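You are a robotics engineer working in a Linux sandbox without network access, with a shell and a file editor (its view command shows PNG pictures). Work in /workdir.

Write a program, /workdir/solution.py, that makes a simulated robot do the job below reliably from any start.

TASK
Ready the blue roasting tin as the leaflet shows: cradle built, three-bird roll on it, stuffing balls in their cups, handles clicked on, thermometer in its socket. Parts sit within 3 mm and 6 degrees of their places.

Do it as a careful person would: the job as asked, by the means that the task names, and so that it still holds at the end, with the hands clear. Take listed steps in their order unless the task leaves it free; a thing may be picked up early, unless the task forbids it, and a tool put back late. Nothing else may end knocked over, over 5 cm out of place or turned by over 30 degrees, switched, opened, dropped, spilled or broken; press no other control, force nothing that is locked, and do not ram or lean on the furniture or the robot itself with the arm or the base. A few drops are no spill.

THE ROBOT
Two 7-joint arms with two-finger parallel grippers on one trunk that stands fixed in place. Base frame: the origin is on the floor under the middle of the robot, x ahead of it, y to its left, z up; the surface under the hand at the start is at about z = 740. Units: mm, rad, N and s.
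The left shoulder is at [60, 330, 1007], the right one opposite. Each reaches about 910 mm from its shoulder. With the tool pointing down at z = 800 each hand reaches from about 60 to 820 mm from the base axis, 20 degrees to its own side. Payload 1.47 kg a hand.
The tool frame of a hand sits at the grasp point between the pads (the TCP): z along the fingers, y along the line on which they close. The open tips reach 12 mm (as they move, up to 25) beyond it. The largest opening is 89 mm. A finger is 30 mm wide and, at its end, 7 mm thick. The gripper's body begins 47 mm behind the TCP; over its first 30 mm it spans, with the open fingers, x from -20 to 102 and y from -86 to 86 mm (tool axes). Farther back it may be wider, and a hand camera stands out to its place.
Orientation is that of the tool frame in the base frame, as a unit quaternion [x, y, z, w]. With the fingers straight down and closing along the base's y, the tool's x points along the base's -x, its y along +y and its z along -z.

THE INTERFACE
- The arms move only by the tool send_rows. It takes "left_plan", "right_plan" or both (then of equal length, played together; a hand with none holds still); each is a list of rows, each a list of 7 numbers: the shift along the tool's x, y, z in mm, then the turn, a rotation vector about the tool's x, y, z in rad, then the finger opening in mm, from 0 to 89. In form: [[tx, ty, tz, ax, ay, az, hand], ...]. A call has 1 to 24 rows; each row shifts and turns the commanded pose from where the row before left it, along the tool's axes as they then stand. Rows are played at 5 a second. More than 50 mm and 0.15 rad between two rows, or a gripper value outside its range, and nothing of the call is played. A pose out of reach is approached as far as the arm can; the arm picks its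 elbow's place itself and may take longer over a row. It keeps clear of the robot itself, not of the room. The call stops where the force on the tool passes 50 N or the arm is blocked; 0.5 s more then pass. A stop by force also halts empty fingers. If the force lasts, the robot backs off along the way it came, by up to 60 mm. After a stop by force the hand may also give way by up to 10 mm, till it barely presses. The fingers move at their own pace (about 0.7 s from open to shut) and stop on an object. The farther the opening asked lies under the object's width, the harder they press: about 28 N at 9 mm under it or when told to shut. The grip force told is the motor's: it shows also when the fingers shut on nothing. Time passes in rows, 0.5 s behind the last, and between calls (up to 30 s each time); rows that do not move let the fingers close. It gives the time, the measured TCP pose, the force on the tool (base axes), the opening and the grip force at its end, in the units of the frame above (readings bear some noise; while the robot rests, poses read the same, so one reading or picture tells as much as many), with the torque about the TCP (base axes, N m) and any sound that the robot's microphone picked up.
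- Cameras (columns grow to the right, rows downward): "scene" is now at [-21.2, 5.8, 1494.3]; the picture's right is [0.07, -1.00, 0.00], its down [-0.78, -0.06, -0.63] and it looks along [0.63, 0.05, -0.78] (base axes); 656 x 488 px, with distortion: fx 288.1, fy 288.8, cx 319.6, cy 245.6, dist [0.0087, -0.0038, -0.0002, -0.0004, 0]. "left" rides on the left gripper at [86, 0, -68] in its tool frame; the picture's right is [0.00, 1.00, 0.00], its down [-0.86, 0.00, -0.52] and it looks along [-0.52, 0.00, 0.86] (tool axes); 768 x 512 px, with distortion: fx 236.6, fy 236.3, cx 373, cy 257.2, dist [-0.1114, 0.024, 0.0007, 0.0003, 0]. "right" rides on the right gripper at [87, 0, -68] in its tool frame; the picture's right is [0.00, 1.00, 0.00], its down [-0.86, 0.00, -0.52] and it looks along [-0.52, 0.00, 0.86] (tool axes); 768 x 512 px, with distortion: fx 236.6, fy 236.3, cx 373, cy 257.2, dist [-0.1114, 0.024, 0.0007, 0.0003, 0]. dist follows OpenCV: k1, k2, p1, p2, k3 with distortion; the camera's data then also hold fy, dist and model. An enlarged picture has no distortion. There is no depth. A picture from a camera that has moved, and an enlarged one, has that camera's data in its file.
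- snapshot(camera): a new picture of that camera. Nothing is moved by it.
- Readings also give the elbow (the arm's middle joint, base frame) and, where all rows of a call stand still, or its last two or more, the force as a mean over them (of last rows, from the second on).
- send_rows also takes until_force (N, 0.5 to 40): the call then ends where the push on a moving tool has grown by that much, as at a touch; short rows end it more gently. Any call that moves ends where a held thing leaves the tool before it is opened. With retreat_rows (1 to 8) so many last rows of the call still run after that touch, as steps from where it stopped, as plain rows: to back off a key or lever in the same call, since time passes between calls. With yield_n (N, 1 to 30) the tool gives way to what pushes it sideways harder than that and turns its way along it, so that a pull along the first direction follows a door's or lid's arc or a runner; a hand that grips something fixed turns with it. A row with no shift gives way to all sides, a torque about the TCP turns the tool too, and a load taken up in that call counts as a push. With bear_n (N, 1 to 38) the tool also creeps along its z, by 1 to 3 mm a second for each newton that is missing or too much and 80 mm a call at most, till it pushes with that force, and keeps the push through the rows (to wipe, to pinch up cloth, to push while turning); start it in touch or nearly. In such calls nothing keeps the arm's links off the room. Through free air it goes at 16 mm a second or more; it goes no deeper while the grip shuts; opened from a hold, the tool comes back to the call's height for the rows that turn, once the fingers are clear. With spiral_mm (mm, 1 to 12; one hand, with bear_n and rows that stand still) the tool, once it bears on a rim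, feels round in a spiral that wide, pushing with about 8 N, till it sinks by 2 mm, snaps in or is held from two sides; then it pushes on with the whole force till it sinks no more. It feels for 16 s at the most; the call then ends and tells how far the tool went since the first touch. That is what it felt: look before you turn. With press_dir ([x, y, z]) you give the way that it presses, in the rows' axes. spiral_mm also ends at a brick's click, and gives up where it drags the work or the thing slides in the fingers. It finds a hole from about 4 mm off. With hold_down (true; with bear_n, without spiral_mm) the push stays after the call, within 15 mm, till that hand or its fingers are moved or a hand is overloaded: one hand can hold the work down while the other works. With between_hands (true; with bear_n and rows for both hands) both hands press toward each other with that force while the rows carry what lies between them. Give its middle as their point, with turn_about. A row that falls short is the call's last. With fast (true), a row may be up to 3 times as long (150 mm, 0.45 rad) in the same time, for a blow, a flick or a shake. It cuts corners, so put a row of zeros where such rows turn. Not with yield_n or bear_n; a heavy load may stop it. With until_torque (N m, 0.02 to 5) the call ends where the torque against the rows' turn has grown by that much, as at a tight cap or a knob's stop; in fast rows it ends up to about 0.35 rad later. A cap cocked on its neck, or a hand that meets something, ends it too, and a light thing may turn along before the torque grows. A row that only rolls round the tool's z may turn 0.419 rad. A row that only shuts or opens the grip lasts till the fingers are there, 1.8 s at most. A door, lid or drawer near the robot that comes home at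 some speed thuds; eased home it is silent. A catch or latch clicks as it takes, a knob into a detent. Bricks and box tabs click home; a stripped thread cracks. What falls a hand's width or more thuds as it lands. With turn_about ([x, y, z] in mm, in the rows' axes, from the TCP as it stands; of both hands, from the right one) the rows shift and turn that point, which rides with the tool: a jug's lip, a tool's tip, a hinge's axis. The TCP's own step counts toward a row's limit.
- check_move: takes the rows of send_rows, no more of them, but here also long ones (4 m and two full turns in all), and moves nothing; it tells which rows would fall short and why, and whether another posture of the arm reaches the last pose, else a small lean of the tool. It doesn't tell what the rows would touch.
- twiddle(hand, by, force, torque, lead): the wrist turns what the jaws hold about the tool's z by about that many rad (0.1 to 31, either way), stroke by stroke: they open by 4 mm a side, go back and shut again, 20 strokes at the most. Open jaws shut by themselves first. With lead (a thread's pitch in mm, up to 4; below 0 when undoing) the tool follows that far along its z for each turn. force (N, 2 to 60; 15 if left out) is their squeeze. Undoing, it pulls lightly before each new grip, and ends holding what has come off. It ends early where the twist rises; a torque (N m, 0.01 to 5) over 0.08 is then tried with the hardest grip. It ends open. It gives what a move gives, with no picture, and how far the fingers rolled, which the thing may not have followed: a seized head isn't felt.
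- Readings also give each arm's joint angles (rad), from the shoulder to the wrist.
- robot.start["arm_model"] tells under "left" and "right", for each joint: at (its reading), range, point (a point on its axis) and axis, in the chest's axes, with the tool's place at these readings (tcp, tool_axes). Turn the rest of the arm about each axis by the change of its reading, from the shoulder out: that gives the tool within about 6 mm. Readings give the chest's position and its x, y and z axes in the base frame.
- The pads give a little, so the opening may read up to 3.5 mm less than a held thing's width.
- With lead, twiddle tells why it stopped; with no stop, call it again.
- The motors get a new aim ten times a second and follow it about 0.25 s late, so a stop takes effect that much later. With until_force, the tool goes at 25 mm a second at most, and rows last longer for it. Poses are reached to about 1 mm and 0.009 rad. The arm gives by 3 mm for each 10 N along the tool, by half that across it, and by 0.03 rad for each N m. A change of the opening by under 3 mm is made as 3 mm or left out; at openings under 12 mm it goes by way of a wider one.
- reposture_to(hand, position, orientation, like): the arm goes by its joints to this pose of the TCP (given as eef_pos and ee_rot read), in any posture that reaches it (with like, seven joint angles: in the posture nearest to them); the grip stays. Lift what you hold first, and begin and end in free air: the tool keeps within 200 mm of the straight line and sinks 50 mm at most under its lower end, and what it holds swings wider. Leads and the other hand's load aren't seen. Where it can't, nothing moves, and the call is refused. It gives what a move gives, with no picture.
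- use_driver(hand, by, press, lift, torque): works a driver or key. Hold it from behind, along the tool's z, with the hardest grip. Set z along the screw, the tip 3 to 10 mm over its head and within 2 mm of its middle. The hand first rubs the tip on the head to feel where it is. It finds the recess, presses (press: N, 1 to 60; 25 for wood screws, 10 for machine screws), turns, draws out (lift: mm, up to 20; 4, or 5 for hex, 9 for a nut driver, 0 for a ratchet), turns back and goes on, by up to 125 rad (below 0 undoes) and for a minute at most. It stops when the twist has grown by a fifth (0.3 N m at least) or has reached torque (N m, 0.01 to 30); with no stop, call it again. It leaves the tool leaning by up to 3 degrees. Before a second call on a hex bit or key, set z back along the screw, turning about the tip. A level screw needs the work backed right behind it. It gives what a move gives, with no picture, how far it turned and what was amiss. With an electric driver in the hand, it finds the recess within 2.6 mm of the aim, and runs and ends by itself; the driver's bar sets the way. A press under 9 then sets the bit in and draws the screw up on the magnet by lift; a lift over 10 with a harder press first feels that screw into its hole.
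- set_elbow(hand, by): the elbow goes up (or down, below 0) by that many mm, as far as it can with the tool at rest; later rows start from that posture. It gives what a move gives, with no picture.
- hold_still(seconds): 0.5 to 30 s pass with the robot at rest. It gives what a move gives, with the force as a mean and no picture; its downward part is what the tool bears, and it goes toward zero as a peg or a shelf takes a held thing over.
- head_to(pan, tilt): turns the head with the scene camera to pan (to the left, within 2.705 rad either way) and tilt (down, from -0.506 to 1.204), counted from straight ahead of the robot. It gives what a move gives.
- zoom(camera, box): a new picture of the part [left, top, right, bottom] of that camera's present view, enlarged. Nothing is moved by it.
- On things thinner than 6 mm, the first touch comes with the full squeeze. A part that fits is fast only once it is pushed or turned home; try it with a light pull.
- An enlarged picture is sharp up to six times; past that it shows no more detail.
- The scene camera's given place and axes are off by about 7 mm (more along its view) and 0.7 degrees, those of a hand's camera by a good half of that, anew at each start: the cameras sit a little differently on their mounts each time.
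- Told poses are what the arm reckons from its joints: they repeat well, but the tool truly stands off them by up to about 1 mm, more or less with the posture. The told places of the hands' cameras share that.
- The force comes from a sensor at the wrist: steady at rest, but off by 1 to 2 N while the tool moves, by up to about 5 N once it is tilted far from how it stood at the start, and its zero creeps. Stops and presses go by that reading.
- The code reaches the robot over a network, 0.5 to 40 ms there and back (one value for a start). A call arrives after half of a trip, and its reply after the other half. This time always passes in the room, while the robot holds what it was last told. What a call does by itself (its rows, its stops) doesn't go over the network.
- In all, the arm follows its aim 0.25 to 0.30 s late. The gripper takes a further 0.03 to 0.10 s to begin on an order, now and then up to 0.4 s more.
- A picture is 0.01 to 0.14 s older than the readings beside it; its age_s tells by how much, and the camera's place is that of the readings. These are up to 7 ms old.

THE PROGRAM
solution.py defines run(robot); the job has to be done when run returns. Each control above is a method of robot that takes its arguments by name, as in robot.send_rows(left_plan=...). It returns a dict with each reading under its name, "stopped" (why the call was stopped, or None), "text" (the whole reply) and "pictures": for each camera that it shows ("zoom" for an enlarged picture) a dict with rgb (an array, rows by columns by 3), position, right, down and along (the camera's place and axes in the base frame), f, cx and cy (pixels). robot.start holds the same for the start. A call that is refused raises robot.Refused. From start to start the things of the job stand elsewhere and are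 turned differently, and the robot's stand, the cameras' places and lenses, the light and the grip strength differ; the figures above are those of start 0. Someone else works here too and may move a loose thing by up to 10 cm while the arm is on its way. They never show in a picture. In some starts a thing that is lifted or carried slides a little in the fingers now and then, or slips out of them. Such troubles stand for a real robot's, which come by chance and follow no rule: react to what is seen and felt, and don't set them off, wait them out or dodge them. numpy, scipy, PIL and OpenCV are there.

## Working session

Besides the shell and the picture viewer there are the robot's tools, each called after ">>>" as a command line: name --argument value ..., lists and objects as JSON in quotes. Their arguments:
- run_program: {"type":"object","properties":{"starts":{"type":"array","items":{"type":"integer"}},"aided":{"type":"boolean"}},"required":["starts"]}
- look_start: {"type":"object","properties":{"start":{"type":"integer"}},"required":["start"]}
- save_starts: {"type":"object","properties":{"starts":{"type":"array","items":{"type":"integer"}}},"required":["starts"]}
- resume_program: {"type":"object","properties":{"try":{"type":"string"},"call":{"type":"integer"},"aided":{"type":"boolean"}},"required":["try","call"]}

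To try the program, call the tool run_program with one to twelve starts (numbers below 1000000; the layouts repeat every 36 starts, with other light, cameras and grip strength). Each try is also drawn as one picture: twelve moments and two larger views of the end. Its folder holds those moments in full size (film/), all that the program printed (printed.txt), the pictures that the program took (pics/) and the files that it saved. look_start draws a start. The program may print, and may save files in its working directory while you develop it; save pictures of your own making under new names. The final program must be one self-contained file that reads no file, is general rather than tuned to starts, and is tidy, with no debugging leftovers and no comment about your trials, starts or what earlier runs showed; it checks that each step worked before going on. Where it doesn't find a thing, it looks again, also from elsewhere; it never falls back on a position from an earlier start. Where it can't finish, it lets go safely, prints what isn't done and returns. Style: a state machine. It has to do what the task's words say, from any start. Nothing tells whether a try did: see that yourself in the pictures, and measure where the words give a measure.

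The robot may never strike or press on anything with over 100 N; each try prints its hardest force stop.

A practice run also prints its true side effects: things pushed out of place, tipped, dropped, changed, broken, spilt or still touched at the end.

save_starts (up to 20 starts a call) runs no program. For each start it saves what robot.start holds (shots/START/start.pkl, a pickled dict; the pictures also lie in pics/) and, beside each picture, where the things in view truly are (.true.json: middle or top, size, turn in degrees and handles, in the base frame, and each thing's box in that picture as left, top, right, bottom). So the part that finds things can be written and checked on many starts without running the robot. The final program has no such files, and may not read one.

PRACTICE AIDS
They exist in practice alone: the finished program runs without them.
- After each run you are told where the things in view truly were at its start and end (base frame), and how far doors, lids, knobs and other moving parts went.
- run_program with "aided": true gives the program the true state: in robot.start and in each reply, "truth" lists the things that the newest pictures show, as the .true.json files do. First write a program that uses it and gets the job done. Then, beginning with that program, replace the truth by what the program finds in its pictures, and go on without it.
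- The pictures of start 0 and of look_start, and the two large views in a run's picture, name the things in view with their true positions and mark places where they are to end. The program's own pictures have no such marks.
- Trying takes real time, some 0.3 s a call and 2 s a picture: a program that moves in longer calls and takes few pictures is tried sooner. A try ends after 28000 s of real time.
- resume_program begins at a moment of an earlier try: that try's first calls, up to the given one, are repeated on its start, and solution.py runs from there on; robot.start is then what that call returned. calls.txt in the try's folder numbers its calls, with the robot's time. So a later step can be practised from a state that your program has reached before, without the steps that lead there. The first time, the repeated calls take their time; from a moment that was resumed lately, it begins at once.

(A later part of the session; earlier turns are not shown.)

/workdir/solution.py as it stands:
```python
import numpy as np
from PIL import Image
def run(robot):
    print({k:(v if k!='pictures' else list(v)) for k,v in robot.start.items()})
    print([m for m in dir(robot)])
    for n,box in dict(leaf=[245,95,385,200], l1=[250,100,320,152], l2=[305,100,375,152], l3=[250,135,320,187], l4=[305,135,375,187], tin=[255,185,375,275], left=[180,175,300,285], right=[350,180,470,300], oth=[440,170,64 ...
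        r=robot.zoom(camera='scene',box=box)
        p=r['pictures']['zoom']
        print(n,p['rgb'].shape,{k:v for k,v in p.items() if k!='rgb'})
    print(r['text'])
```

View /workdir/m1.png

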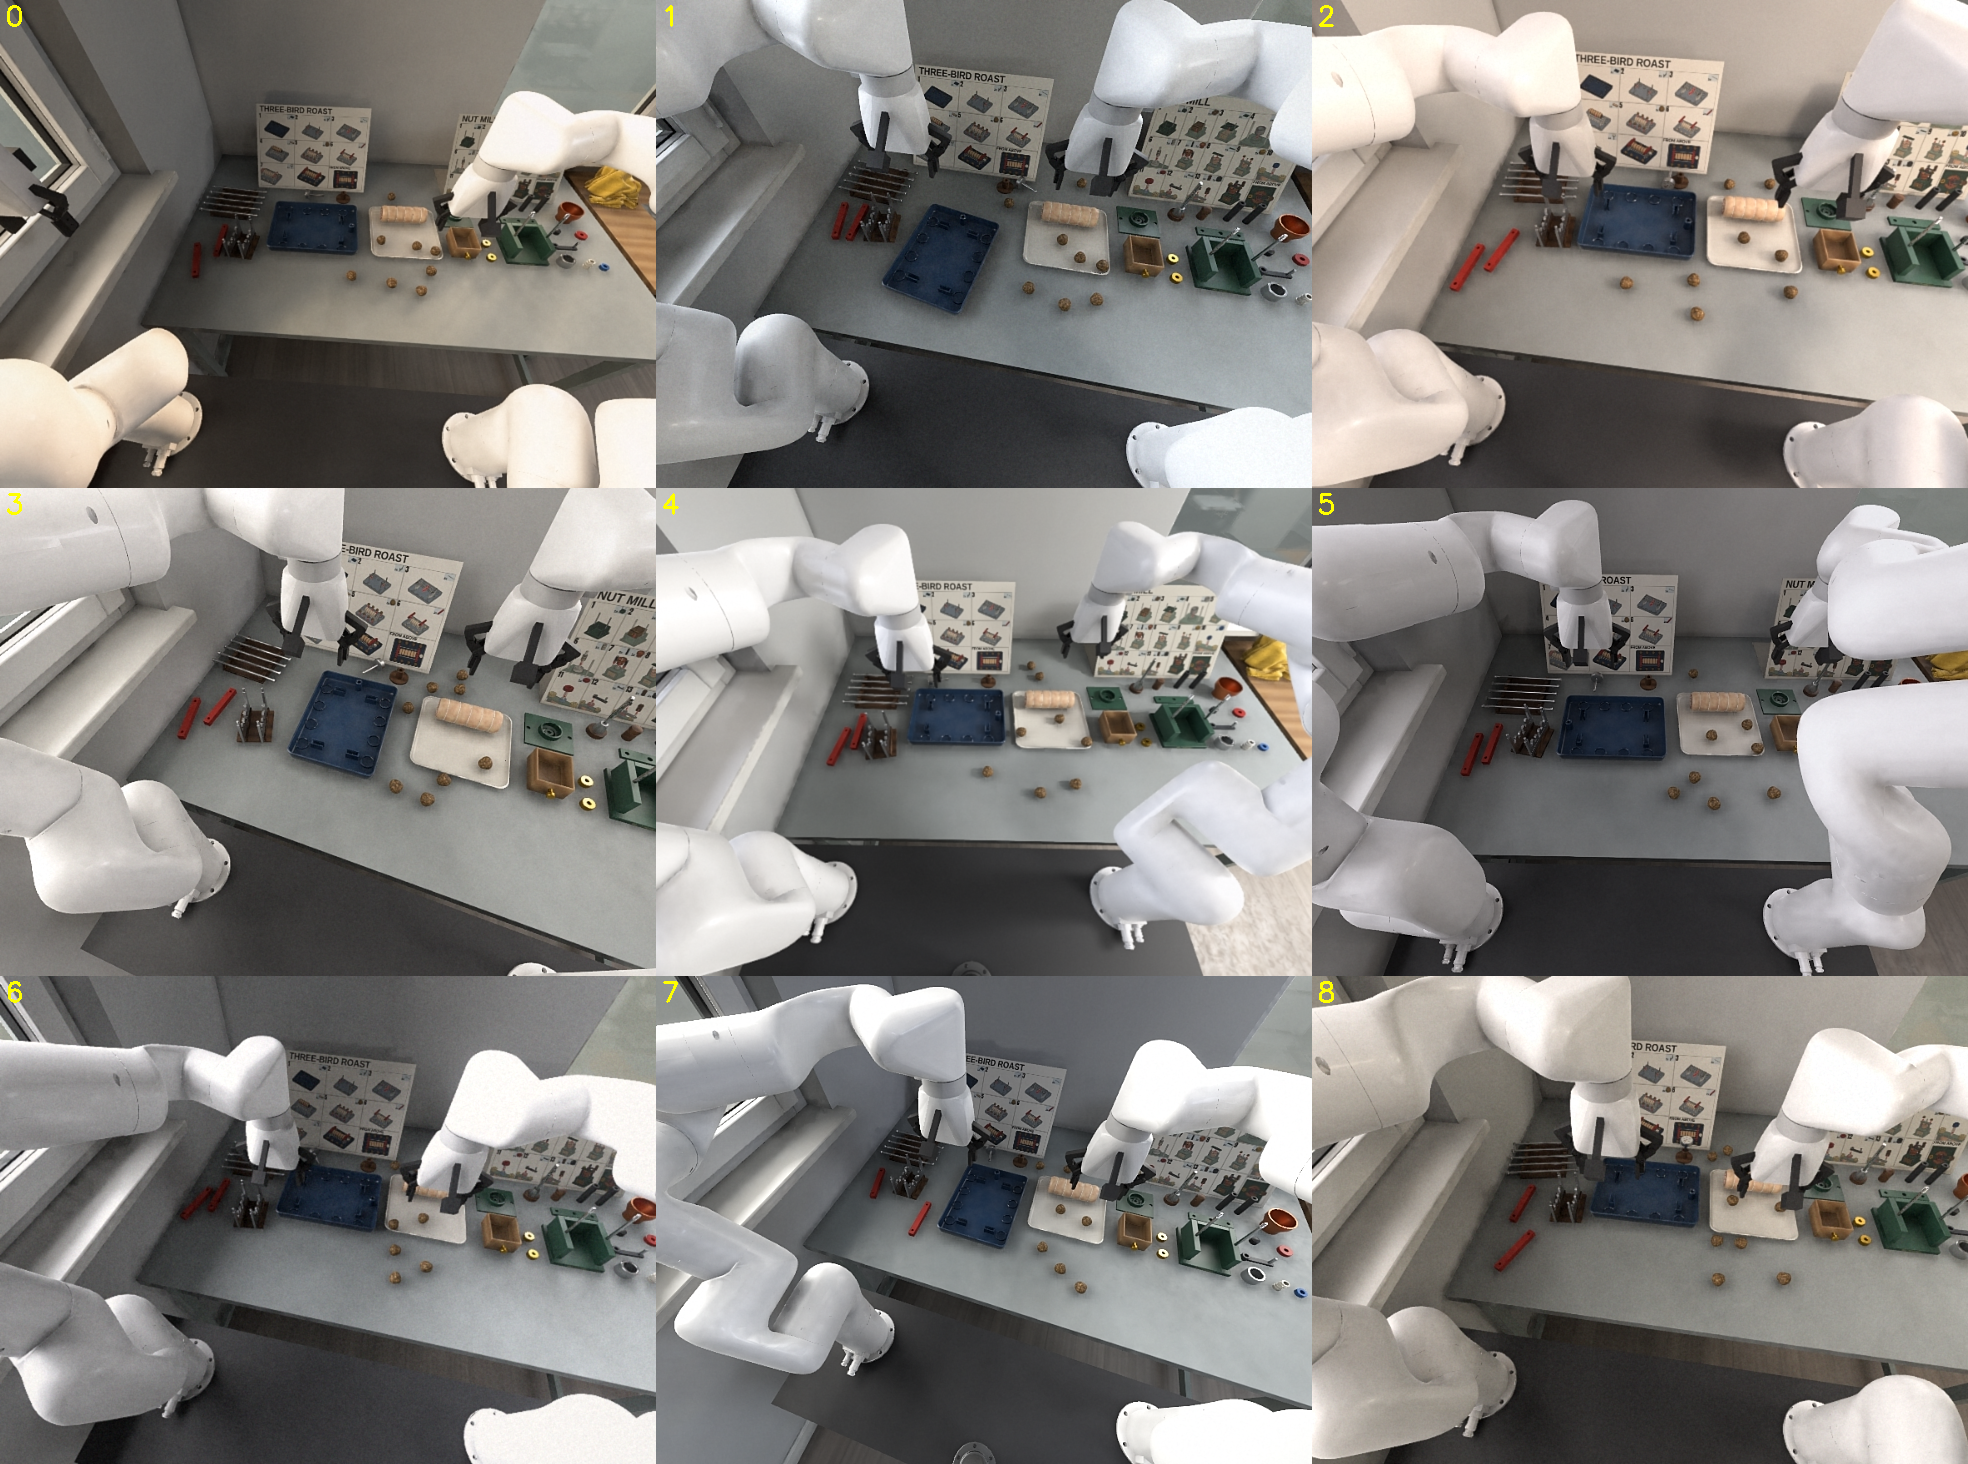

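View /workdir/m2.png

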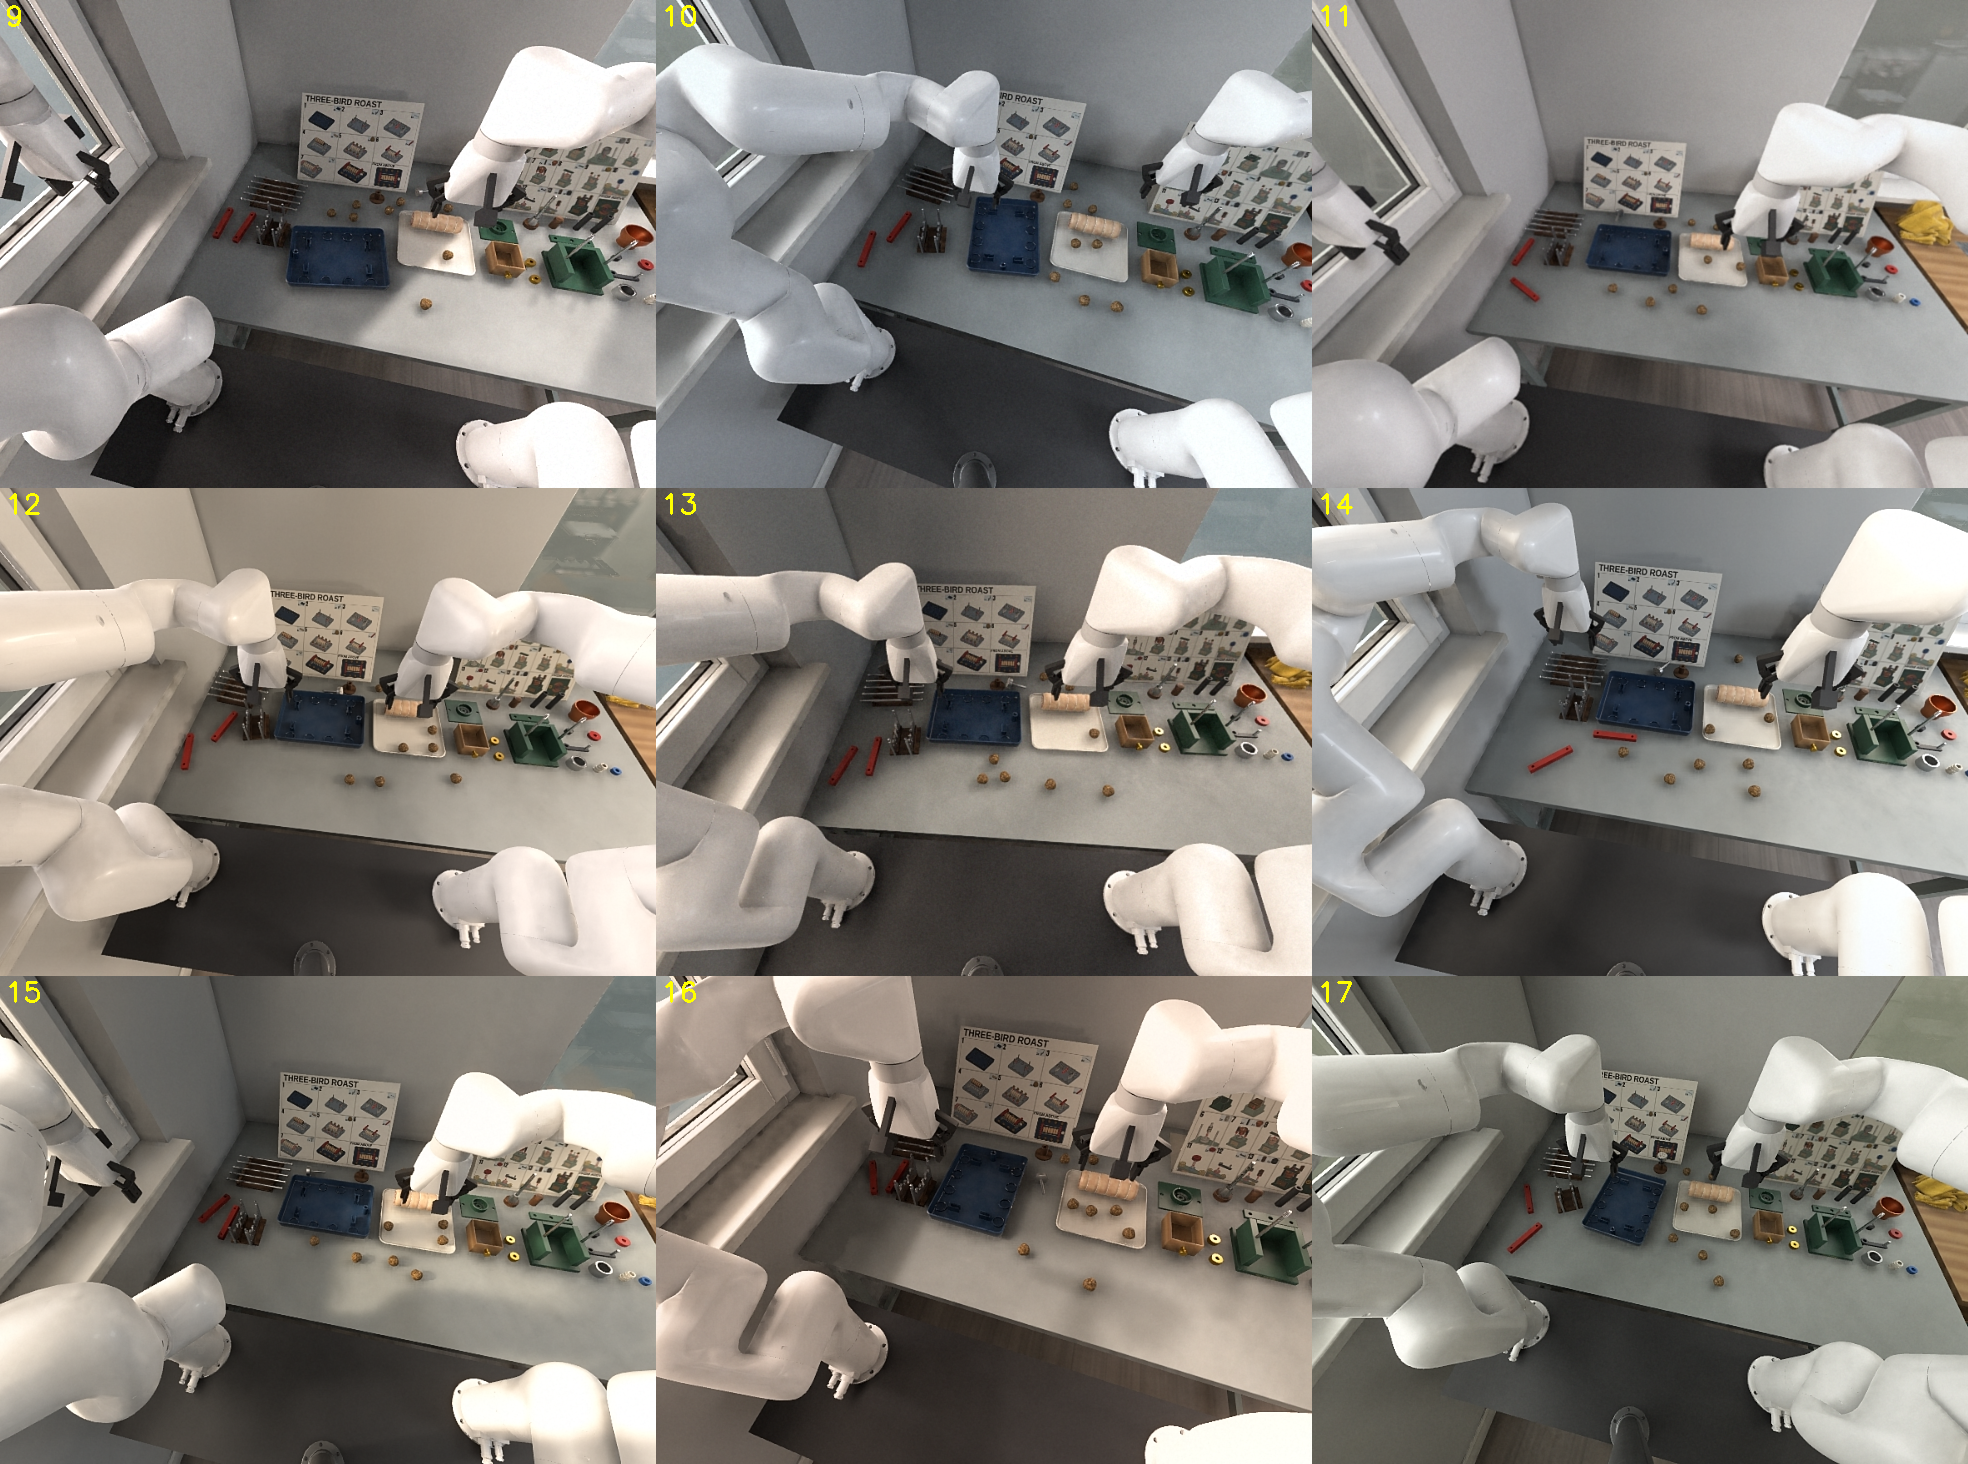

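```bash
mkdir -p /workdir/dev; cd /workdir; cat > dev/x_base.py <<'E'
import numpy as np, time, pickle
from scipy.spatial.transform import Rotation as Rot
def down(yaw=0, tilt=0, roll=0):
    return Rot.from_euler('z',yaw,degrees=True).as_matrix()@Rot.from_euler('y',-tilt,degrees=True).as_matrix()@Rot.from_euler('x',roll,degrees=True).as_matrix()@np.diag([-1.,1,-1])
class X:
    def __init__(s,robot):
        s.r=robot; s.last=robot.start; s.gap={'left':89,'right':89}; s.log=[]
    def pose(s,h):
        return np.array(s.last[h+'_eef_pos']),Rot.from_quat(s.last[h+'_ee_rot']).as_matrix()
    def go(s,h,p,R=None,gap=None,step=45,**kw):
        p0,R0=s.pose(h); p=np.array(p,float)
        if R is None: R=R0
        if gap is not None: s.gap[h]=gap
        rv=Rot.from_matrix(R0.T@R).as_rotvec()
        n=int(max(1,np.ceil(np.linalg.norm(p-p0)/step),np.ceil(np.linalg.norm(rv)/0.14)))
        rows=[];Rc=R0
        for i in range(n):
            rows.append([*(Rc.T@(p-p0)/n),*(rv/n),s.gap[h]]); Rc=Rc@Rot.from_rotvec(rv/n).as_matrix()
        rows=[[float(v) for v in r] for r in rows]
        for k in range(0,n,24):
            t=time.time()
            s.last=s.r.send_rows(**{h+'_plan':rows[k:k+24]},**kw)
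        p1,R1=s.pose(h)
        print('go',h,n,'err',(p1-p).round(1),Rot.from_matrix(R1@R.T).as_rotvec().round(4),s.last['stopped'],'t',s.last['t'],'pics',list(s.last['pictures']),'wall %.1f'%(time.time()-t),'F',s.last[h+'_ft_force'],'gap',s.last[h+'_finger_gap'],s.last[h+'_gripper_force'],s.last[h+'_joint angles'])
        return s.last
    def snap(s,cam):
        t=time.time(); r=s.r.snapshot(camera=cam); s.cam=getattr(s,'cam',{}); s.cam[cam]=r['pictures'][cam]
        s.log.append(dict(kind='snap',cam=cam,state={k:v for k,v in r.items() if k not in('pictures','text')},pic={k:v for k,v in r['pictures'][cam].items() if k!='rgb'}))
        return r
    def zoom_at(s,cam,P,half):
        c=s.r.start['pictures'][cam]
        p,R=s.pose(cam)
        c0=s.r.start['pictures'][cam]; p0=np.array(s.r.start[cam+'_eef_pos']); R0=Rot.from_quat(s.r.start[cam+'_ee_rot']).as_matrix()
        A=R@R0.T@np.array([c0['right'],c0['down'],c0['along']]).T; o=p+R@R0.T@(c0['position']-p0)
        q=A.T@(np.array(P)-o); x,y=q[0]/q[2],q[1]/q[2]
        r2=x*x+y*y; k=1+c0['dist'][0]*r2+c0['dist'][1]*r2*r2
        u,v=c0['f']*x*k+c0['cx'],c0['f']*y*k+c0['cy']
        w=half/q[2]*c0['f']
        box=[int(max(0,u-w)),int(max(0,v-w/1.5)),int(min(767,u+w)),int(min(511,v+w/1.5))]
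        t=time.time(); r=s.r.zoom(camera=cam,box=box); z=r['pictures']['zoom']
        print('zoom',box,z['rgb'].shape,z['f'],z['cx'],z['cy'],'wall %.1f'%(time.time()-t))
        s.log.append(dict(kind='zoom',cam=cam,box=box,state={k:v for k,v in r.items() if k not in('pictures','text')},pic={k:v for k,v in z.items() if k!='rgb'}))
        return r
    def look(s,h,P,dist,R,half,side=0):
        # put the camera so that P is on its axis
        ax=R@np.array([-0.52,0,0.86]); ax/=np.linalg.norm(ax)
        o=np.array(P)-ax*dist
        s.go(h,o-R@np.array([86,0,-68.]),R)
        return s.zoom_at(h,P,half)
E
cat dev/x_base.py > solution.py; cat >> solution.py <<'E'
def run(robot):
    x=X(robot)
    r=x.look('left',[565,60,750],330,down(0,-25),200)
    print(x.last['text']); print(r['text'], list(r))
    x.snap('left')
    x.zoom_at('left',[565,-40,750],110)
    x.zoom_at('left',[565,160,750],110)
    x.look('left',[507,277,790],230,down(0,-25),110)
    x.look('left',[507,277,790],230,down(70,10),110)
    x.look('left',[507,277,790],230,down(0,10),110)
    x.look('left',[670,360,760],250,down(0,-5),160)
    x.snap('left')
    x.look('left',[450,440,750],250,down(0,-10),160)
    x.look('left',[565,60,750],260,down(-70,0),160)
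    x.look('left',[720,20,750],220,down(-20,0),100)
    x.snap('left')
    pickle.dump(x.log,open('log.pkl','wb'))
E
```

```text
(no output)
```

>>> run_program --starts '[2]'

```text
start 2: the program ran to its end; ended at 18 s after 21 calls; force stops 0; side effects: none; picture: runs/003_start2/film.png
truly, at the start (base frame, mm): blue roasting tin middle [565.0, 60.0, 758.0], turned -90.0 degrees; cradle frame middle [505.0, 301.0, 791.0], turned -86.0 degrees; cradle frame middle [509.0, 253.0, 791.0], turned -86.0 degrees; cradle rod middle [611.0, 355.0, 759.0], turned -85.0 degrees; cradle rod middle [643.0, 358.0, 759.0], turned -85.0 degrees; cradle rod middle [675.0, 361.0, 759.0], turned -85.0 degrees; cradle rod middle [707.0, 363.0, 759.0], turned -85.0 degrees; cradle rod middle [739.0, 366.0, 759.0], turned -85.0 degrees; three-bird roll middle [629.0, -240.0, 772.0], turned -90.0 degrees; stuffing ball middle [370.0, 68.0, 755.0], turned -7.0 degrees; stuffing ball middle [732.0, -185.0, 755.0], turned 10.0 degrees; stuffing ball middle [539.0, -215.0, 759.0], turned 94.0 degrees; stuffing ball middle [397.0, -317.0, 755.0], turned 36.0 degrees; stuffing ball middle [496.0, -306.0, 759.0], turned 38.0 degrees; stuffing ball middle [313.0, -100.0, 755.0], turned 112.0 degrees; stuffing ball middle [750.0, -302.0, 755.0], turned 52.0 degrees
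truly, at the end (base frame, mm): blue roasting tin middle [565.0, 60.0, 758.0], turned -90.0 degrees; cradle frame middle [505.0, 301.0, 791.0], turned -86.0 degrees; cradle frame middle [509.0, 253.0, 791.0], turned -86.0 degrees; cradle rod middle [611.0, 355.0, 759.0], turned -85.0 degrees; cradle rod middle [643.0, 358.0, 759.0], turned -85.0 degrees; cradle rod middle [675.0, 361.0, 759.0], turned -85.0 degrees; cradle rod middle [707.0, 363.0, 759.0], turned -85.0 degrees; cradle rod middle [739.0, 366.0, 759.0], turned -85.0 degrees; three-bird roll middle [629.0, -240.0, 772.0], turned -90.0 degrees; stuffing ball middle [370.0, 68.0, 755.0], turned -7.0 degrees; stuffing ball middle [732.0, -185.0, 755.0], turned 10.0 degrees; stuffing ball middle [539.0, -215.0, 759.0], turned 94.0 degrees; stuffing ball middle [397.0, -317.0, 755.0], turned 36.0 degrees; stuffing ball middle [496.0, -306.0, 759.0], turned 38.0 degrees; stuffing ball middle [313.0, -100.0, 755.0], turned 112.0 degrees; stuffing ball middle [750.0, -302.0, 755.0], turned 52.0 degrees
], [0.0, 1.0, 0.0], [0.0, 0.0, 1.0]]
head pan, tilt: [0.122, 0.958]
2.52 times; it has an f, cx and cy of its own ['stopped', 'text', '2.52 times; it has an f, cx and cy of its own', 'pictures']
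zoom [222, 205, 380, 310] (512, 768, 3) 1093.4 735.4 254.8 wall 0.5
zoom [364, 204, 522, 310] (512, 768, 3) 1086.2 44.9 257.4 wall 0.5
go left 6 err [ 0.2 -1.7 -1. ] [-0.0035  0.0012  0.0028] None t 4.7 pics [] wall 0.5 F [-0.4, -0.4, -0.1] gap 88.9 0.1 [0.096, 0.421, -0.003, 1.595, 0.045, 1.56, -3.058]
zoom [262, 181, 489, 333] (512, 768, 3) 765.7 375.3 256.9 wall 0.6
go left 10 err [-0.1  1.2  0.9] [-0.0006  0.0003  0.0038] None t 8.1 pics [] wall 0.7 F [0.2, 0.0, -0.1] gap 88.9 0.1 [0.286, -0.033, 0.024, 2.253, -0.216, 0.929, -1.475]
zoom [259, 180, 486, 331] (512, 768, 3) 770.2 385.7 262.2 wall 0.7
go left 9 err [-0.   0.3  0.3] [ 0.0023  0.0023 -0.0038] None t 10.4 pics [] wall 0.5 F [0.3, -0.1, 0.3] gap 88.9 0.1 [0.351, -0.293, -0.206, 2.557, -0.133, 0.705, -2.901]
zoom [260, 182, 486, 333] (512, 768, 3) 771.7 384.1 255.3 wall 0.5
go left 5 err [-186.6  -80.9    2. ] [ 0.0062 -0.2595  0.0037] stopped in row 1 (left hand): the arm was blocked (forearm on something outside); the commanded pose is now the measured one t 12.3 pics [] wall 0.5 F [0.1, 0.2, 0.1] gap 88.9 0.0 [1.374, -0.717, -1.141, 2.492, -0.866, 0.998, -2.351]
zoom [319, 254, 529, 394] (512, 768, 3) 796.2 193.5 11.4 wall 0.5
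go left 4 err [  18.2 -151.4   10.5] [ 0.0137 -0.3227 -0.0052] stopped in row 2 (left hand): the arm was blocked (forearm on something outside); the commanded pose is now the measured one t 14.3 pics [] wall 0.5 F [0.3, 0.2, 0.2] gap 88.9 0.1 [1.326, -0.675, -1.122, 2.487, -0.806, 0.993, -2.423]
zoom [354, 80, 686, 302] (512, 768, 3) 479.0 41.1 408.7 wall 0.6
go left 9 err [-13.5  31.6   3.6] [ 0.0197 -0.0382  0.1601] stopped in row 9 (left hand): the arm was blocked (upper arm on something outside); the commanded pose is now the measured one t 16.6 pics [] wall 0.6 F [0.1, -0.1, -0.1] gap 88.9 0.0 [2.349, -1.159, -1.447, 1.902, -1.185, 1.552, -3.07]
zoom [222, 190, 493, 371] (512, 768, 3) 626.0 431.0 188.5 wall 0.6
go left 6 err [-151.3  105.8   36.4] [ 0.0376 -0.0336 -0.6846] stopped in row 2 (left hand): the arm was blocked (upper arm on something outside); the commanded pose is now the measured one t 17.5 pics [] wall 0.3 F [-0.1, 0.0, -0.1] gap 88.9 0.0 [2.37, -1.154, -1.463, 1.878, -1.19, 1.545, -3.051]
zoom [362, 291, 501, 384] (512, 768, 3) 1195.1 68.2 -171.2 wall 0.6
```

```bash
cd /workdir; d=$(ls -d runs/* | tail -1); ls $d $d/pics; cat $d/printed.txt; cat $d/calls.txt | cut -c1-200 | head
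```

```text
runs/003_start2:
calls.txt
film
film.png
log.pkl
pics
printed.txt
solution.py

runs/003_start2/pics:
000_left.json
000_left.png
000_right.json
000_right.png
000_scene.json
000_scene.png
002_zoom.json
002_zoom.png
003_left.json
003_left.png
004_zoom.json
004_zoom.png
005_zoom.json
005_zoom.png
007_zoom.json
007_zoom.png
010_zoom.json
010_zoom.png
012_zoom.json
012_zoom.png
014_zoom.json
014_zoom.png
015_left.json
015_left.png
018_zoom.json
018_zoom.png
020_zoom.json
020_zoom.png
022_zoom.json
022_zoom.png
023_left.json
023_left.png
go left 5 err [-1.1 -0.5 -0.5] [ 0.0054 -0.0031 -0.0032] None t 2.0 pics [] wall 0.5 F [-0.4, -0.4, -0.6] gap 88.9 0.1 [0.447, 1.018, -0.182, 0.443, 0.323, 2.089, -2.723]
zoom [229, 162, 516, 353] (512, 768, 3) 595.8 385.7 255.6 wall 0.7
t: 2.0
left_eef_pos: [577.7, 59.5, 979.6]
left_ee_rot: [0.001, 0.977, 0.003, -0.215]
left_ft_force: [-0.4, -0.4, -0.6]
left_wrist_torque: [0.06, -0.03, -0.04]
left_finger_gap: 88.9
left_gripper_force: 0.1
left_joint angles: [0.447, 1.018, -0.182, 0.443, 0.323, 2.089, -2.723]
left_elbow: [313.2, 219.0, 1117.1]
right_eef_pos: [396.5, -238.6, 1062.4]
right_ee_rot: [0.0, 1.0, 0.0, 0.001]
right_ft_force: [0.1, -0.4, 0.1]
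right_wrist_torque: [0.06, 0.0, -0.01]
right_finger_gap: 88.9
right_gripper_force: 0.0
right_joint angles: [1.318, -0.686, -0.754, 2.169, -0.45, 1.515, -2.426]
right_elbow: [56.1, -490.1, 1258.0]
left joints allow a turn about the tool's z of: [0.349, -5.76]
chest position: [0.0, 0.1, 1006.7]
chest axes: [[1.0, 0.0, 0.0], [0.0, 1.0, 0.0], [0.0, 0.0, 1.0]]
head pan, tilt: [0.122, 0.958]
2.52 times; it has an f, cx and cy of its own ['stopped', 'text', '2.52 times; it has an f, cx and cy of its own', 'pictures']
zoom [222, 205, 380, 310] (512, 768, 3) 1093.4 735.4 254.8 wall 0.5
zoom [364, 204, 522, 310] (512, 768, 3) 1086.2 44.9 257.4 wall 0.5
go left 6 err [ 0.2 -1.7 -1. ] [-0.0035  0.0012  0.0028] None t 4.7 pics [] wall 0.5 F [-0.4, -0.4, -0.1] gap 88.9 0.1 [0.096, 0.421, -0.003, 1.595, 0.045, 1.56, -3.058]
zoom [262, 181, 489, 333] (512, 768, 3) 765.7 375.3 256.9 wall 0.6
go left 10 err [-0.1  1.2  0.9] [-0.0006  0.0003  0.0038] None t 8.1 pics [] wall 0.7 F [0.2, 0.0, -0.1] gap 88.9 0.1 [0.286, -0.033, 0.024, 2.253, -0.216, 0.929, -1.475]
zoom [259, 180, 486, 331] (512, 768, 3) 770.2 385.7 262.2 wall 0.7
go left 9 err [-0.   0.3  0.3] [ 0.0023  0.0023 -0.0038] None t 10.4 pics [] wall 0.5 F [0.3, -0.1, 0.3] gap 88.9 0.1 [0.351, -0.293, -0.206, 2.557, -0.133, 0.705, -2.901]
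zoom [260, 182, 486, 333] (512, 768, 3) 771.7 384.1 255.3 wall 0.5
go left 5 err [-186.6  -80.9    2. ] [ 0.0062 -0.2595  0.0037] stopped in row 1 (left hand): the arm was blocked (forearm on something outside); the commanded pose is now the measured one t 12.3 pics [] wall 0.5 F [0.1, 0.2, 0.1] gap 88.9 0.0 [1.374, -0.717, -1.141, 2.492, -0.866, 0.998, -2.351]
zoom [319, 254, 529, 394] (512, 768, 3) 796.2 193.5 11.4 wall 0.5
go left 4 err [  18.2 -151.4   10.5] [ 0.0137 -0.3227 -0.0052] stopped in row 2 (left hand): the arm was blocked (forearm on something outside); the commanded pose is now the measured one t 14.3 pics [] wall 0.5 F [0.3, 0.2, 0.2] gap 88.9 0.1 [1.326, -0.675, -1.122, 2.487, -0.806, 0.993, -2.423]
zoom [354, 80, 686, 302] (512, 768, 3) 479.0 41.1 408.7 wall 0.6
go left 9 err [-13.5  31.6   3.6] [ 0.0197 -0.0382  0.1601] stopped in row 9 (left hand): the arm was blocked (upper arm on something outside); the commanded pose is now the measured one t 16.6 pics [] wall 0.6 F [0.1, -0.1, -0.1] gap 88.9 0.0 [2.349, -1.159, -1.447, 1.902, -1.185, 1.552, -3.07]
zoom [222, 190, 493, 371] (512, 768, 3) 626.0 431.0 188.5 wall 0.6
go left 6 err [-151.3  105.8   36.4] [ 0.0376 -0.0336 -0.6846] stopped in row 2 (left hand): the arm was blocked (upper arm on something outside); the commanded pose is now the measured one t 17.5 pics [] wall 0.3 F [-0.1, 0.0, -0.1] gap 88.9 0.0 [2.37, -1.154, -1.463, 1.878, -1.19, 1.545, -3.051]
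zoom [362, 291, 501, 384] (512, 768, 3) 1195.1 68.2 -171.2 wall 0.6
1 2.0 s send_rows
2 2.0 s zoom
3 2.1 s snapshot
4 2.1 s zoom
5 2.1 s zoom
6 4.7 s send_rows
7 4.8 s zoom
8 8.1 s send_rows
9 8.1 s zoom
10 10.4 s send_rows
```

View /workdir/runs/003_start2/pics/002_zoom.png

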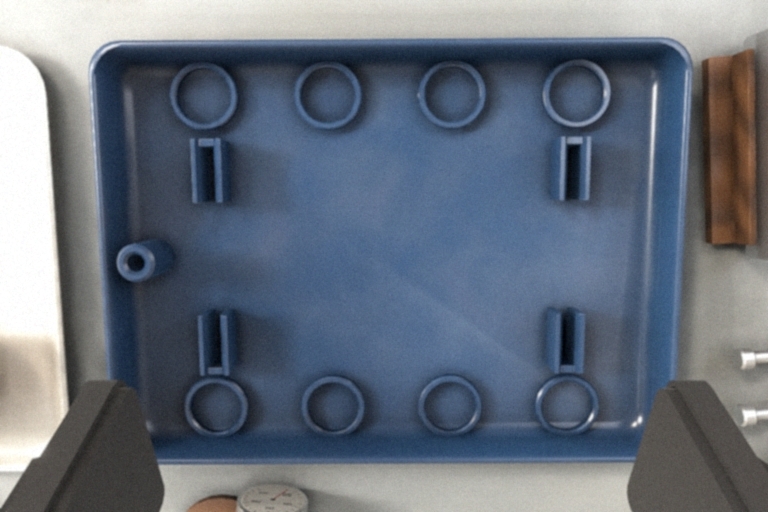

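View /workdir/runs/003_start2/pics/010_zoom.png

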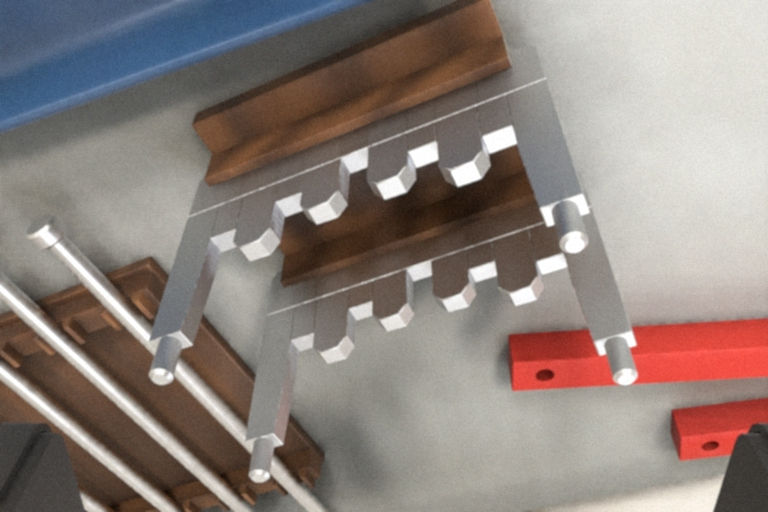

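View /workdir/runs/003_start2/pics/007_zoom.png

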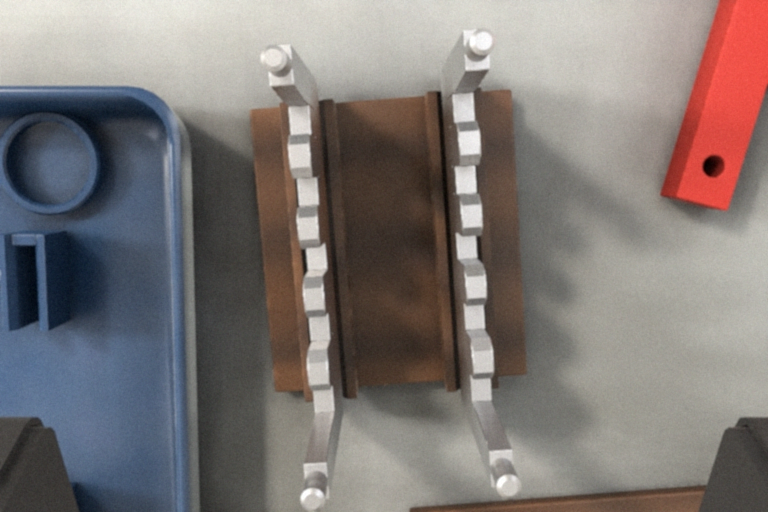

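View /workdir/runs/003_start2/pics/004_zoom.png

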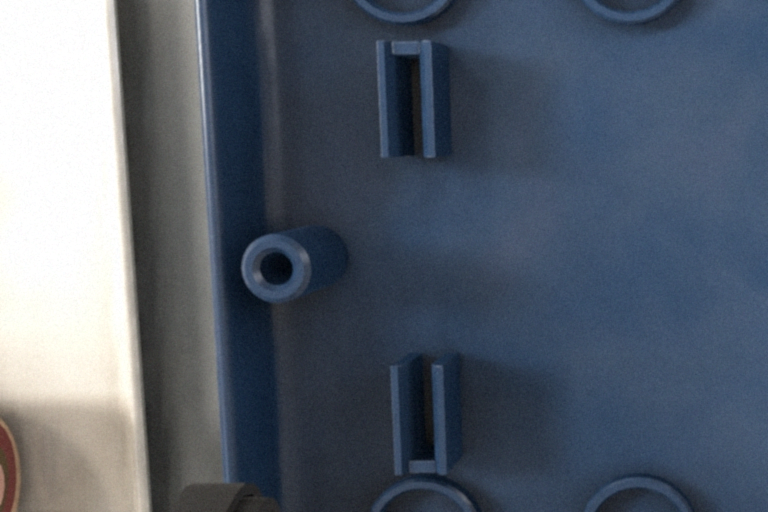

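```bash
cd /workdir; cat > dev/u.py <<'E'
import pickle,json,numpy as np,cv2
from PIL import Image
from scipy.spatial.transform import Rotation as Rot
np.set_printoptions(precision=2,suppress=True,linewidth=170)
def start(i): return pickle.load(open(f'/workdir/shots/{i}/start.pkl','rb'))
def truth(i): return json.load(open(f'/workdir/shots/{i}/pics/000_scene.true.json'))['things']
def axes(c): return np.array([c['right'],c['down'],c['along']]).T
def K(c): return np.array([[c['f'],0,c['cx']],[0,c.get('fy',c['f']),c['cy']],[0,0,1.]])
def ray(c,uv):
    p=cv2.undistortPoints(np.array(uv,float).reshape(-1,1,2),K(c),np.array(c.get('dist',[0]*5),float)).reshape(-1,2)
    d=np.c_[p,np.ones(len(p))]@axes(c).T
    return d/np.linalg.norm(d,axis=1,keepdims=True)
def onz(c,uv,z):
    d=ray(c,uv); o=np.array(c['position']); return o+d*((z-o[2])/d[:,2])[:,None]
def proj(c,P):
    q=(np.array(P,float).reshape(-1,3)-c['position'])@axes(c)
    x,y=q[:,0]/q[:,2],q[:,1]/q[:,2]
    k=c.get('dist',[0]*5); r2=x*x+y*y; s=1+k[0]*r2+k[1]*r2*r2
    xd=x*s+2*k[2]*x*y+k[3]*(r2+2*x*x); yd=y*s+k[2]*(r2+2*y*y)+2*k[3]*x*y
    return np.c_[c['f']*xd+c['cx'],c.get('fy',c['f'])*yd+c['cy']]
def tri(obs):
    A=np.zeros((3,3));b=np.zeros(3)
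    for o,d in obs:
        M=np.eye(3)-np.outer(d,d);A+=M;b+=M@o
    p=np.linalg.solve(A,b)
    return p,[np.linalg.norm(np.cross(p-o,d)) for o,d in obs]
def pic(run,n):
    import glob
    f=glob.glob(f'/workdir/runs/{run}*/pics/{n:03d}_*.png')[0]
    c=json.load(open(f[:-4]+'.json')); c['rgb']=np.array(Image.open(f).convert('RGB')); return c
def fk(m,q):
    R=np.eye(3);t=np.zeros(3);pts=[]
    for i in range(7):
        p=np.array(m['point'][i]); pts.append(R@p+t)
        Ri=Rot.from_rotvec(np.array(m['axis'][i])*(q[i]-m['at'][i])).as_matrix()
        t=R@(p-Ri@p)+t; R=R@Ri
    return R@np.array(m['tcp'])+t,R@np.array(m['tool_axes']).T,np.array(pts)
E
cd dev; python3 - <<'E'
from u import *
s=start(2); m=s['arm_model']['left']
for q in ([0]*7,[1.374, -0.717, -1.141, 2.492, -0.866, 0.998, -2.351],[2.349, -1.159, -1.447, 1.902, -1.185, 1.552, -3.07]):
    p,R,pts=fk(m,q); print(p+[0,0,1007],R.round(2).tolist()); print(pts+[0,0,1007])
p,R,pts=fk(s['arm_model']['right'],[0]*7); print(p,R,pts)
for i in range(18):
    s=start(i); print(i,np.array(s['left_joint angles']),s['left_elbow'],np.array(s['right_joint angles']),s['right_elbow'], [round(s['pictures'][c]['f']) for c in ('scene','left','right')],s['pictures']['left']['rgb'].shape)
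c=start(0)['pictures']['scene']
Image.fromarray(np.hstack([cv2.resize(start(i)['pictures']['scene']['rgb'][60:400,:300],None,fx=2,fy=2,interpolation=cv2.INTER_CUBIC) for i in (0,9,11)])).save('../m1.png')
E
```

```text
[ -41.15  329.94 1889.23] [[-1.0, 0.0, -0.0], [-0.0, -1.0, -0.0], [-0.0, -0.0, 1.0]]
[[  60.    330.   1007.  ]
 [  60.    330.   1007.  ]
 [  59.94  329.97 1299.99]
 [ 112.44  330.03 1299.98]
 [  34.85  329.95 1642.43]
 [  34.85  329.95 1642.43]
 [ -41.17  329.96 1739.43]]
[453.27 279.12 911.49] [[-0.98, -0.0, 0.17], [-0.0, 1.0, 0.01], [-0.17, 0.0, -0.98]]
[[  60.    330.   1007.  ]
 [  60.    330.   1007.  ]
 [  22.31  518.86 1227.81]
 [  72.36  512.05 1242.14]
 [ 357.63  331.52 1145.6 ]
 [ 357.63  331.52 1145.6 ]
 [ 427.33  278.28 1059.03]]
[535.36 139.24 907.45] [[-0.49, 0.87, 0.04], [0.87, 0.49, 0.02], [0.0, 0.04, -1.0]]
[[  60.    330.   1007.  ]
 [  60.    330.   1007.  ]
 [ 248.48  521.27 1124.2 ]
 [ 283.77  482.85 1130.09]
 [ 493.93  202.61 1154.38]
 [ 493.93  202.61 1154.38]
 [ 529.87  135.99 1057.12]]
[ -41.08 -329.92  882.31] [[-1.  0. -0.]
 [-0. -1.  0.]
 [-0.  0.  1.]] [[  60.   -330.      0.  ]
 [  60.   -330.      0.  ]
 [  60.01 -329.96  293.  ]
 [ 112.45 -330.    293.01]
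 [  34.87 -330.    635.59]
 [  34.87 -330.    635.59]
 [ -41.1  -329.98  732.51]]
0 [-0.8  -0.6   0.1   2.13  0.06  1.61  2.42] [-22.0, 237.9, 1277.9] [ 1.2  -0.5  -0.93  2.16 -0.41  1.32 -2.7 ] [58.0, -451.1, 1279.1] [288, 237, 237] (512, 768, 3)
1 [ 1.06 -0.5  -0.58  2.08 -0.26  1.5  -2.58] [35.0, 432.1, 1285.8] [ 0.52 -0.1   0.    1.89  0.    1.34 -2.62] [80.9, -317.9, 1304.0] [316, 237, 237] (512, 768, 3)
2 [ 0.68 -0.27 -0.26  2.19 -0.07  1.22 -2.68] [45.1, 359.2, 1303.1] [ 1.32 -0.69 -0.75  2.17 -0.45  1.52 -2.43] [56.1, -490.1, 1258.0] [347, 237, 237] (512, 768, 3)
3 [ 0.66 -0.35 -0.26  2.09 -0.09  1.4  -2.71] [26.8, 372.9, 1300.0] [ 0.37 -0.01  0.08  1.8   0.    1.34 -2.69] [104.9, -307.9, 1299.9] [346, 237, 237] (512, 768, 3)
4 [ 0.81 -0.18 -0.31  2.02 -0.06  1.29 -2.62] [69.1, 343.0, 1303.9] [-0.97  0.7   1.45  1.64 -0.7   1.44 -2.59] [213.1, -461.0, 1226.1] [285, 237, 237] (512, 768, 3)
5 [ 0.1   0.1   0.4   1.74 -0.04  1.31 -2.64] [135.0, 303.2, 1294.2] [-1.81 -0.47  1.49  1.84  0.48  1.37  2.71] [141.9, -216.1, 1269.1] [317, 237, 237] (512, 768, 3)
6 [ 0.59 -0.23 -0.27  2.21 -0.07  1.15 -2.78] [54.0, 351.0, 1304.0] [ 0.93 -0.17 -0.43  2.1  -0.07  1.2  -2.61] [76.0, -344.0, 1304.1] [307, 237, 237] (512, 768, 3)
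7 [ 1.46 -0.68 -0.82  2.09 -0.48  1.55 -2.37] [81.9, 488.0, 1258.0] [ 0.53 -0.08  0.    1.96  0.    1.27 -2.61] [84.0, -315.9, 1303.0] [288, 237, 237] (512, 768, 3)
8 [ 0.76 -0.3  -0.12  2.01 -0.04  1.43 -2.49] [37.0, 361.1, 1302.0] [ 1.42 -0.5  -0.87  2.19 -0.39  1.3  -2.43] [83.0, -444.9, 1280.8] [332, 237, 237] (512, 768, 3)
9 [-0.78 -0.6   0.05  2.14  0.03  1.6   2.41] [-25.0, 242.0, 1278.0] [ 1.44 -0.49 -0.84  2.04 -0.36  1.45 -2.43] [84.9, -441.0, 1282.1] [287, 237, 237] (512, 768, 3)
10 [ 0.69 -0.21 -0.24  2.19 -0.05  1.16 -2.67] [58.8, 346.9, 1304.1] [ 2.05 -0.76 -1.57  1.74 -0.76  1.45 -2.55] [198.9, -485.0, 1220.0] [280, 237, 237] (512, 768, 3)
11 [-0.84 -0.61  0.    2.17  0.    1.58  2.31] [-23.0, 238.0, 1278.2] [ 1.44 -0.5  -0.83  2.03 -0.36  1.47 -2.43] [84.1, -442.7, 1281.0] [266, 237, 237] (512, 768, 3)
12 [ 0.68 -0.28 -0.26  2.21 -0.07  1.2  -2.69] [44.0, 360.0, 1303.0] [ 1.44 -0.41 -0.89  2.16 -0.33  1.26 -2.44] [89.9, -421.0, 1288.9] [271, 237, 237] (512, 768, 3)
13 [ 1.44 -0.3  -1.    2.16 -0.28  1.16 -2.57] [95.9, 396.0, 1295.1] [ 1.42 -0.48 -0.86  2.15 -0.37  1.33 -2.43] [84.0, -439.2, 1283.1] [280, 237, 237] (512, 768, 3)
14 [ 2.08 -0.58 -1.63  1.75 -0.59  1.39 -2.58] [185.1, 447.1, 1250.9] [ 1.36 -0.63 -0.77  2.09 -0.42  1.54 -2.43] [65.9, -476.9, 1266.2] [294, 237, 237] (512, 768, 3)
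15 [-0.84 -0.64  0.07  2.36  0.04  1.42  2.35] [-26.1, 228.0, 1272.8] [ 1.46 -0.29 -0.92  2.15 -0.25  1.18 -2.48] [96.0, -387.1, 1297.0] [274, 237, 237] (512, 768, 3)
16 [ 1.4  -0.9  -0.75  2.19 -0.56  1.68 -2.34] [58.9, 538.0, 1220.0] [ 0.27  0.06  0.27  1.83 -0.02  1.25 -2.6 ] [122.1, -299.2, 1296.9] [323, 237, 237] (512, 768, 3)
17 [ 0.66 -0.37 -0.28  2.23 -0.1   1.27 -2.71] [22.0, 378.0, 1298.1] [ 0.97 -0.2  -0.45  2.01 -0.09  1.31 -2.6 ] [73.0, -352.0, 1303.9] [256, 237, 237] (512, 768, 3)
```

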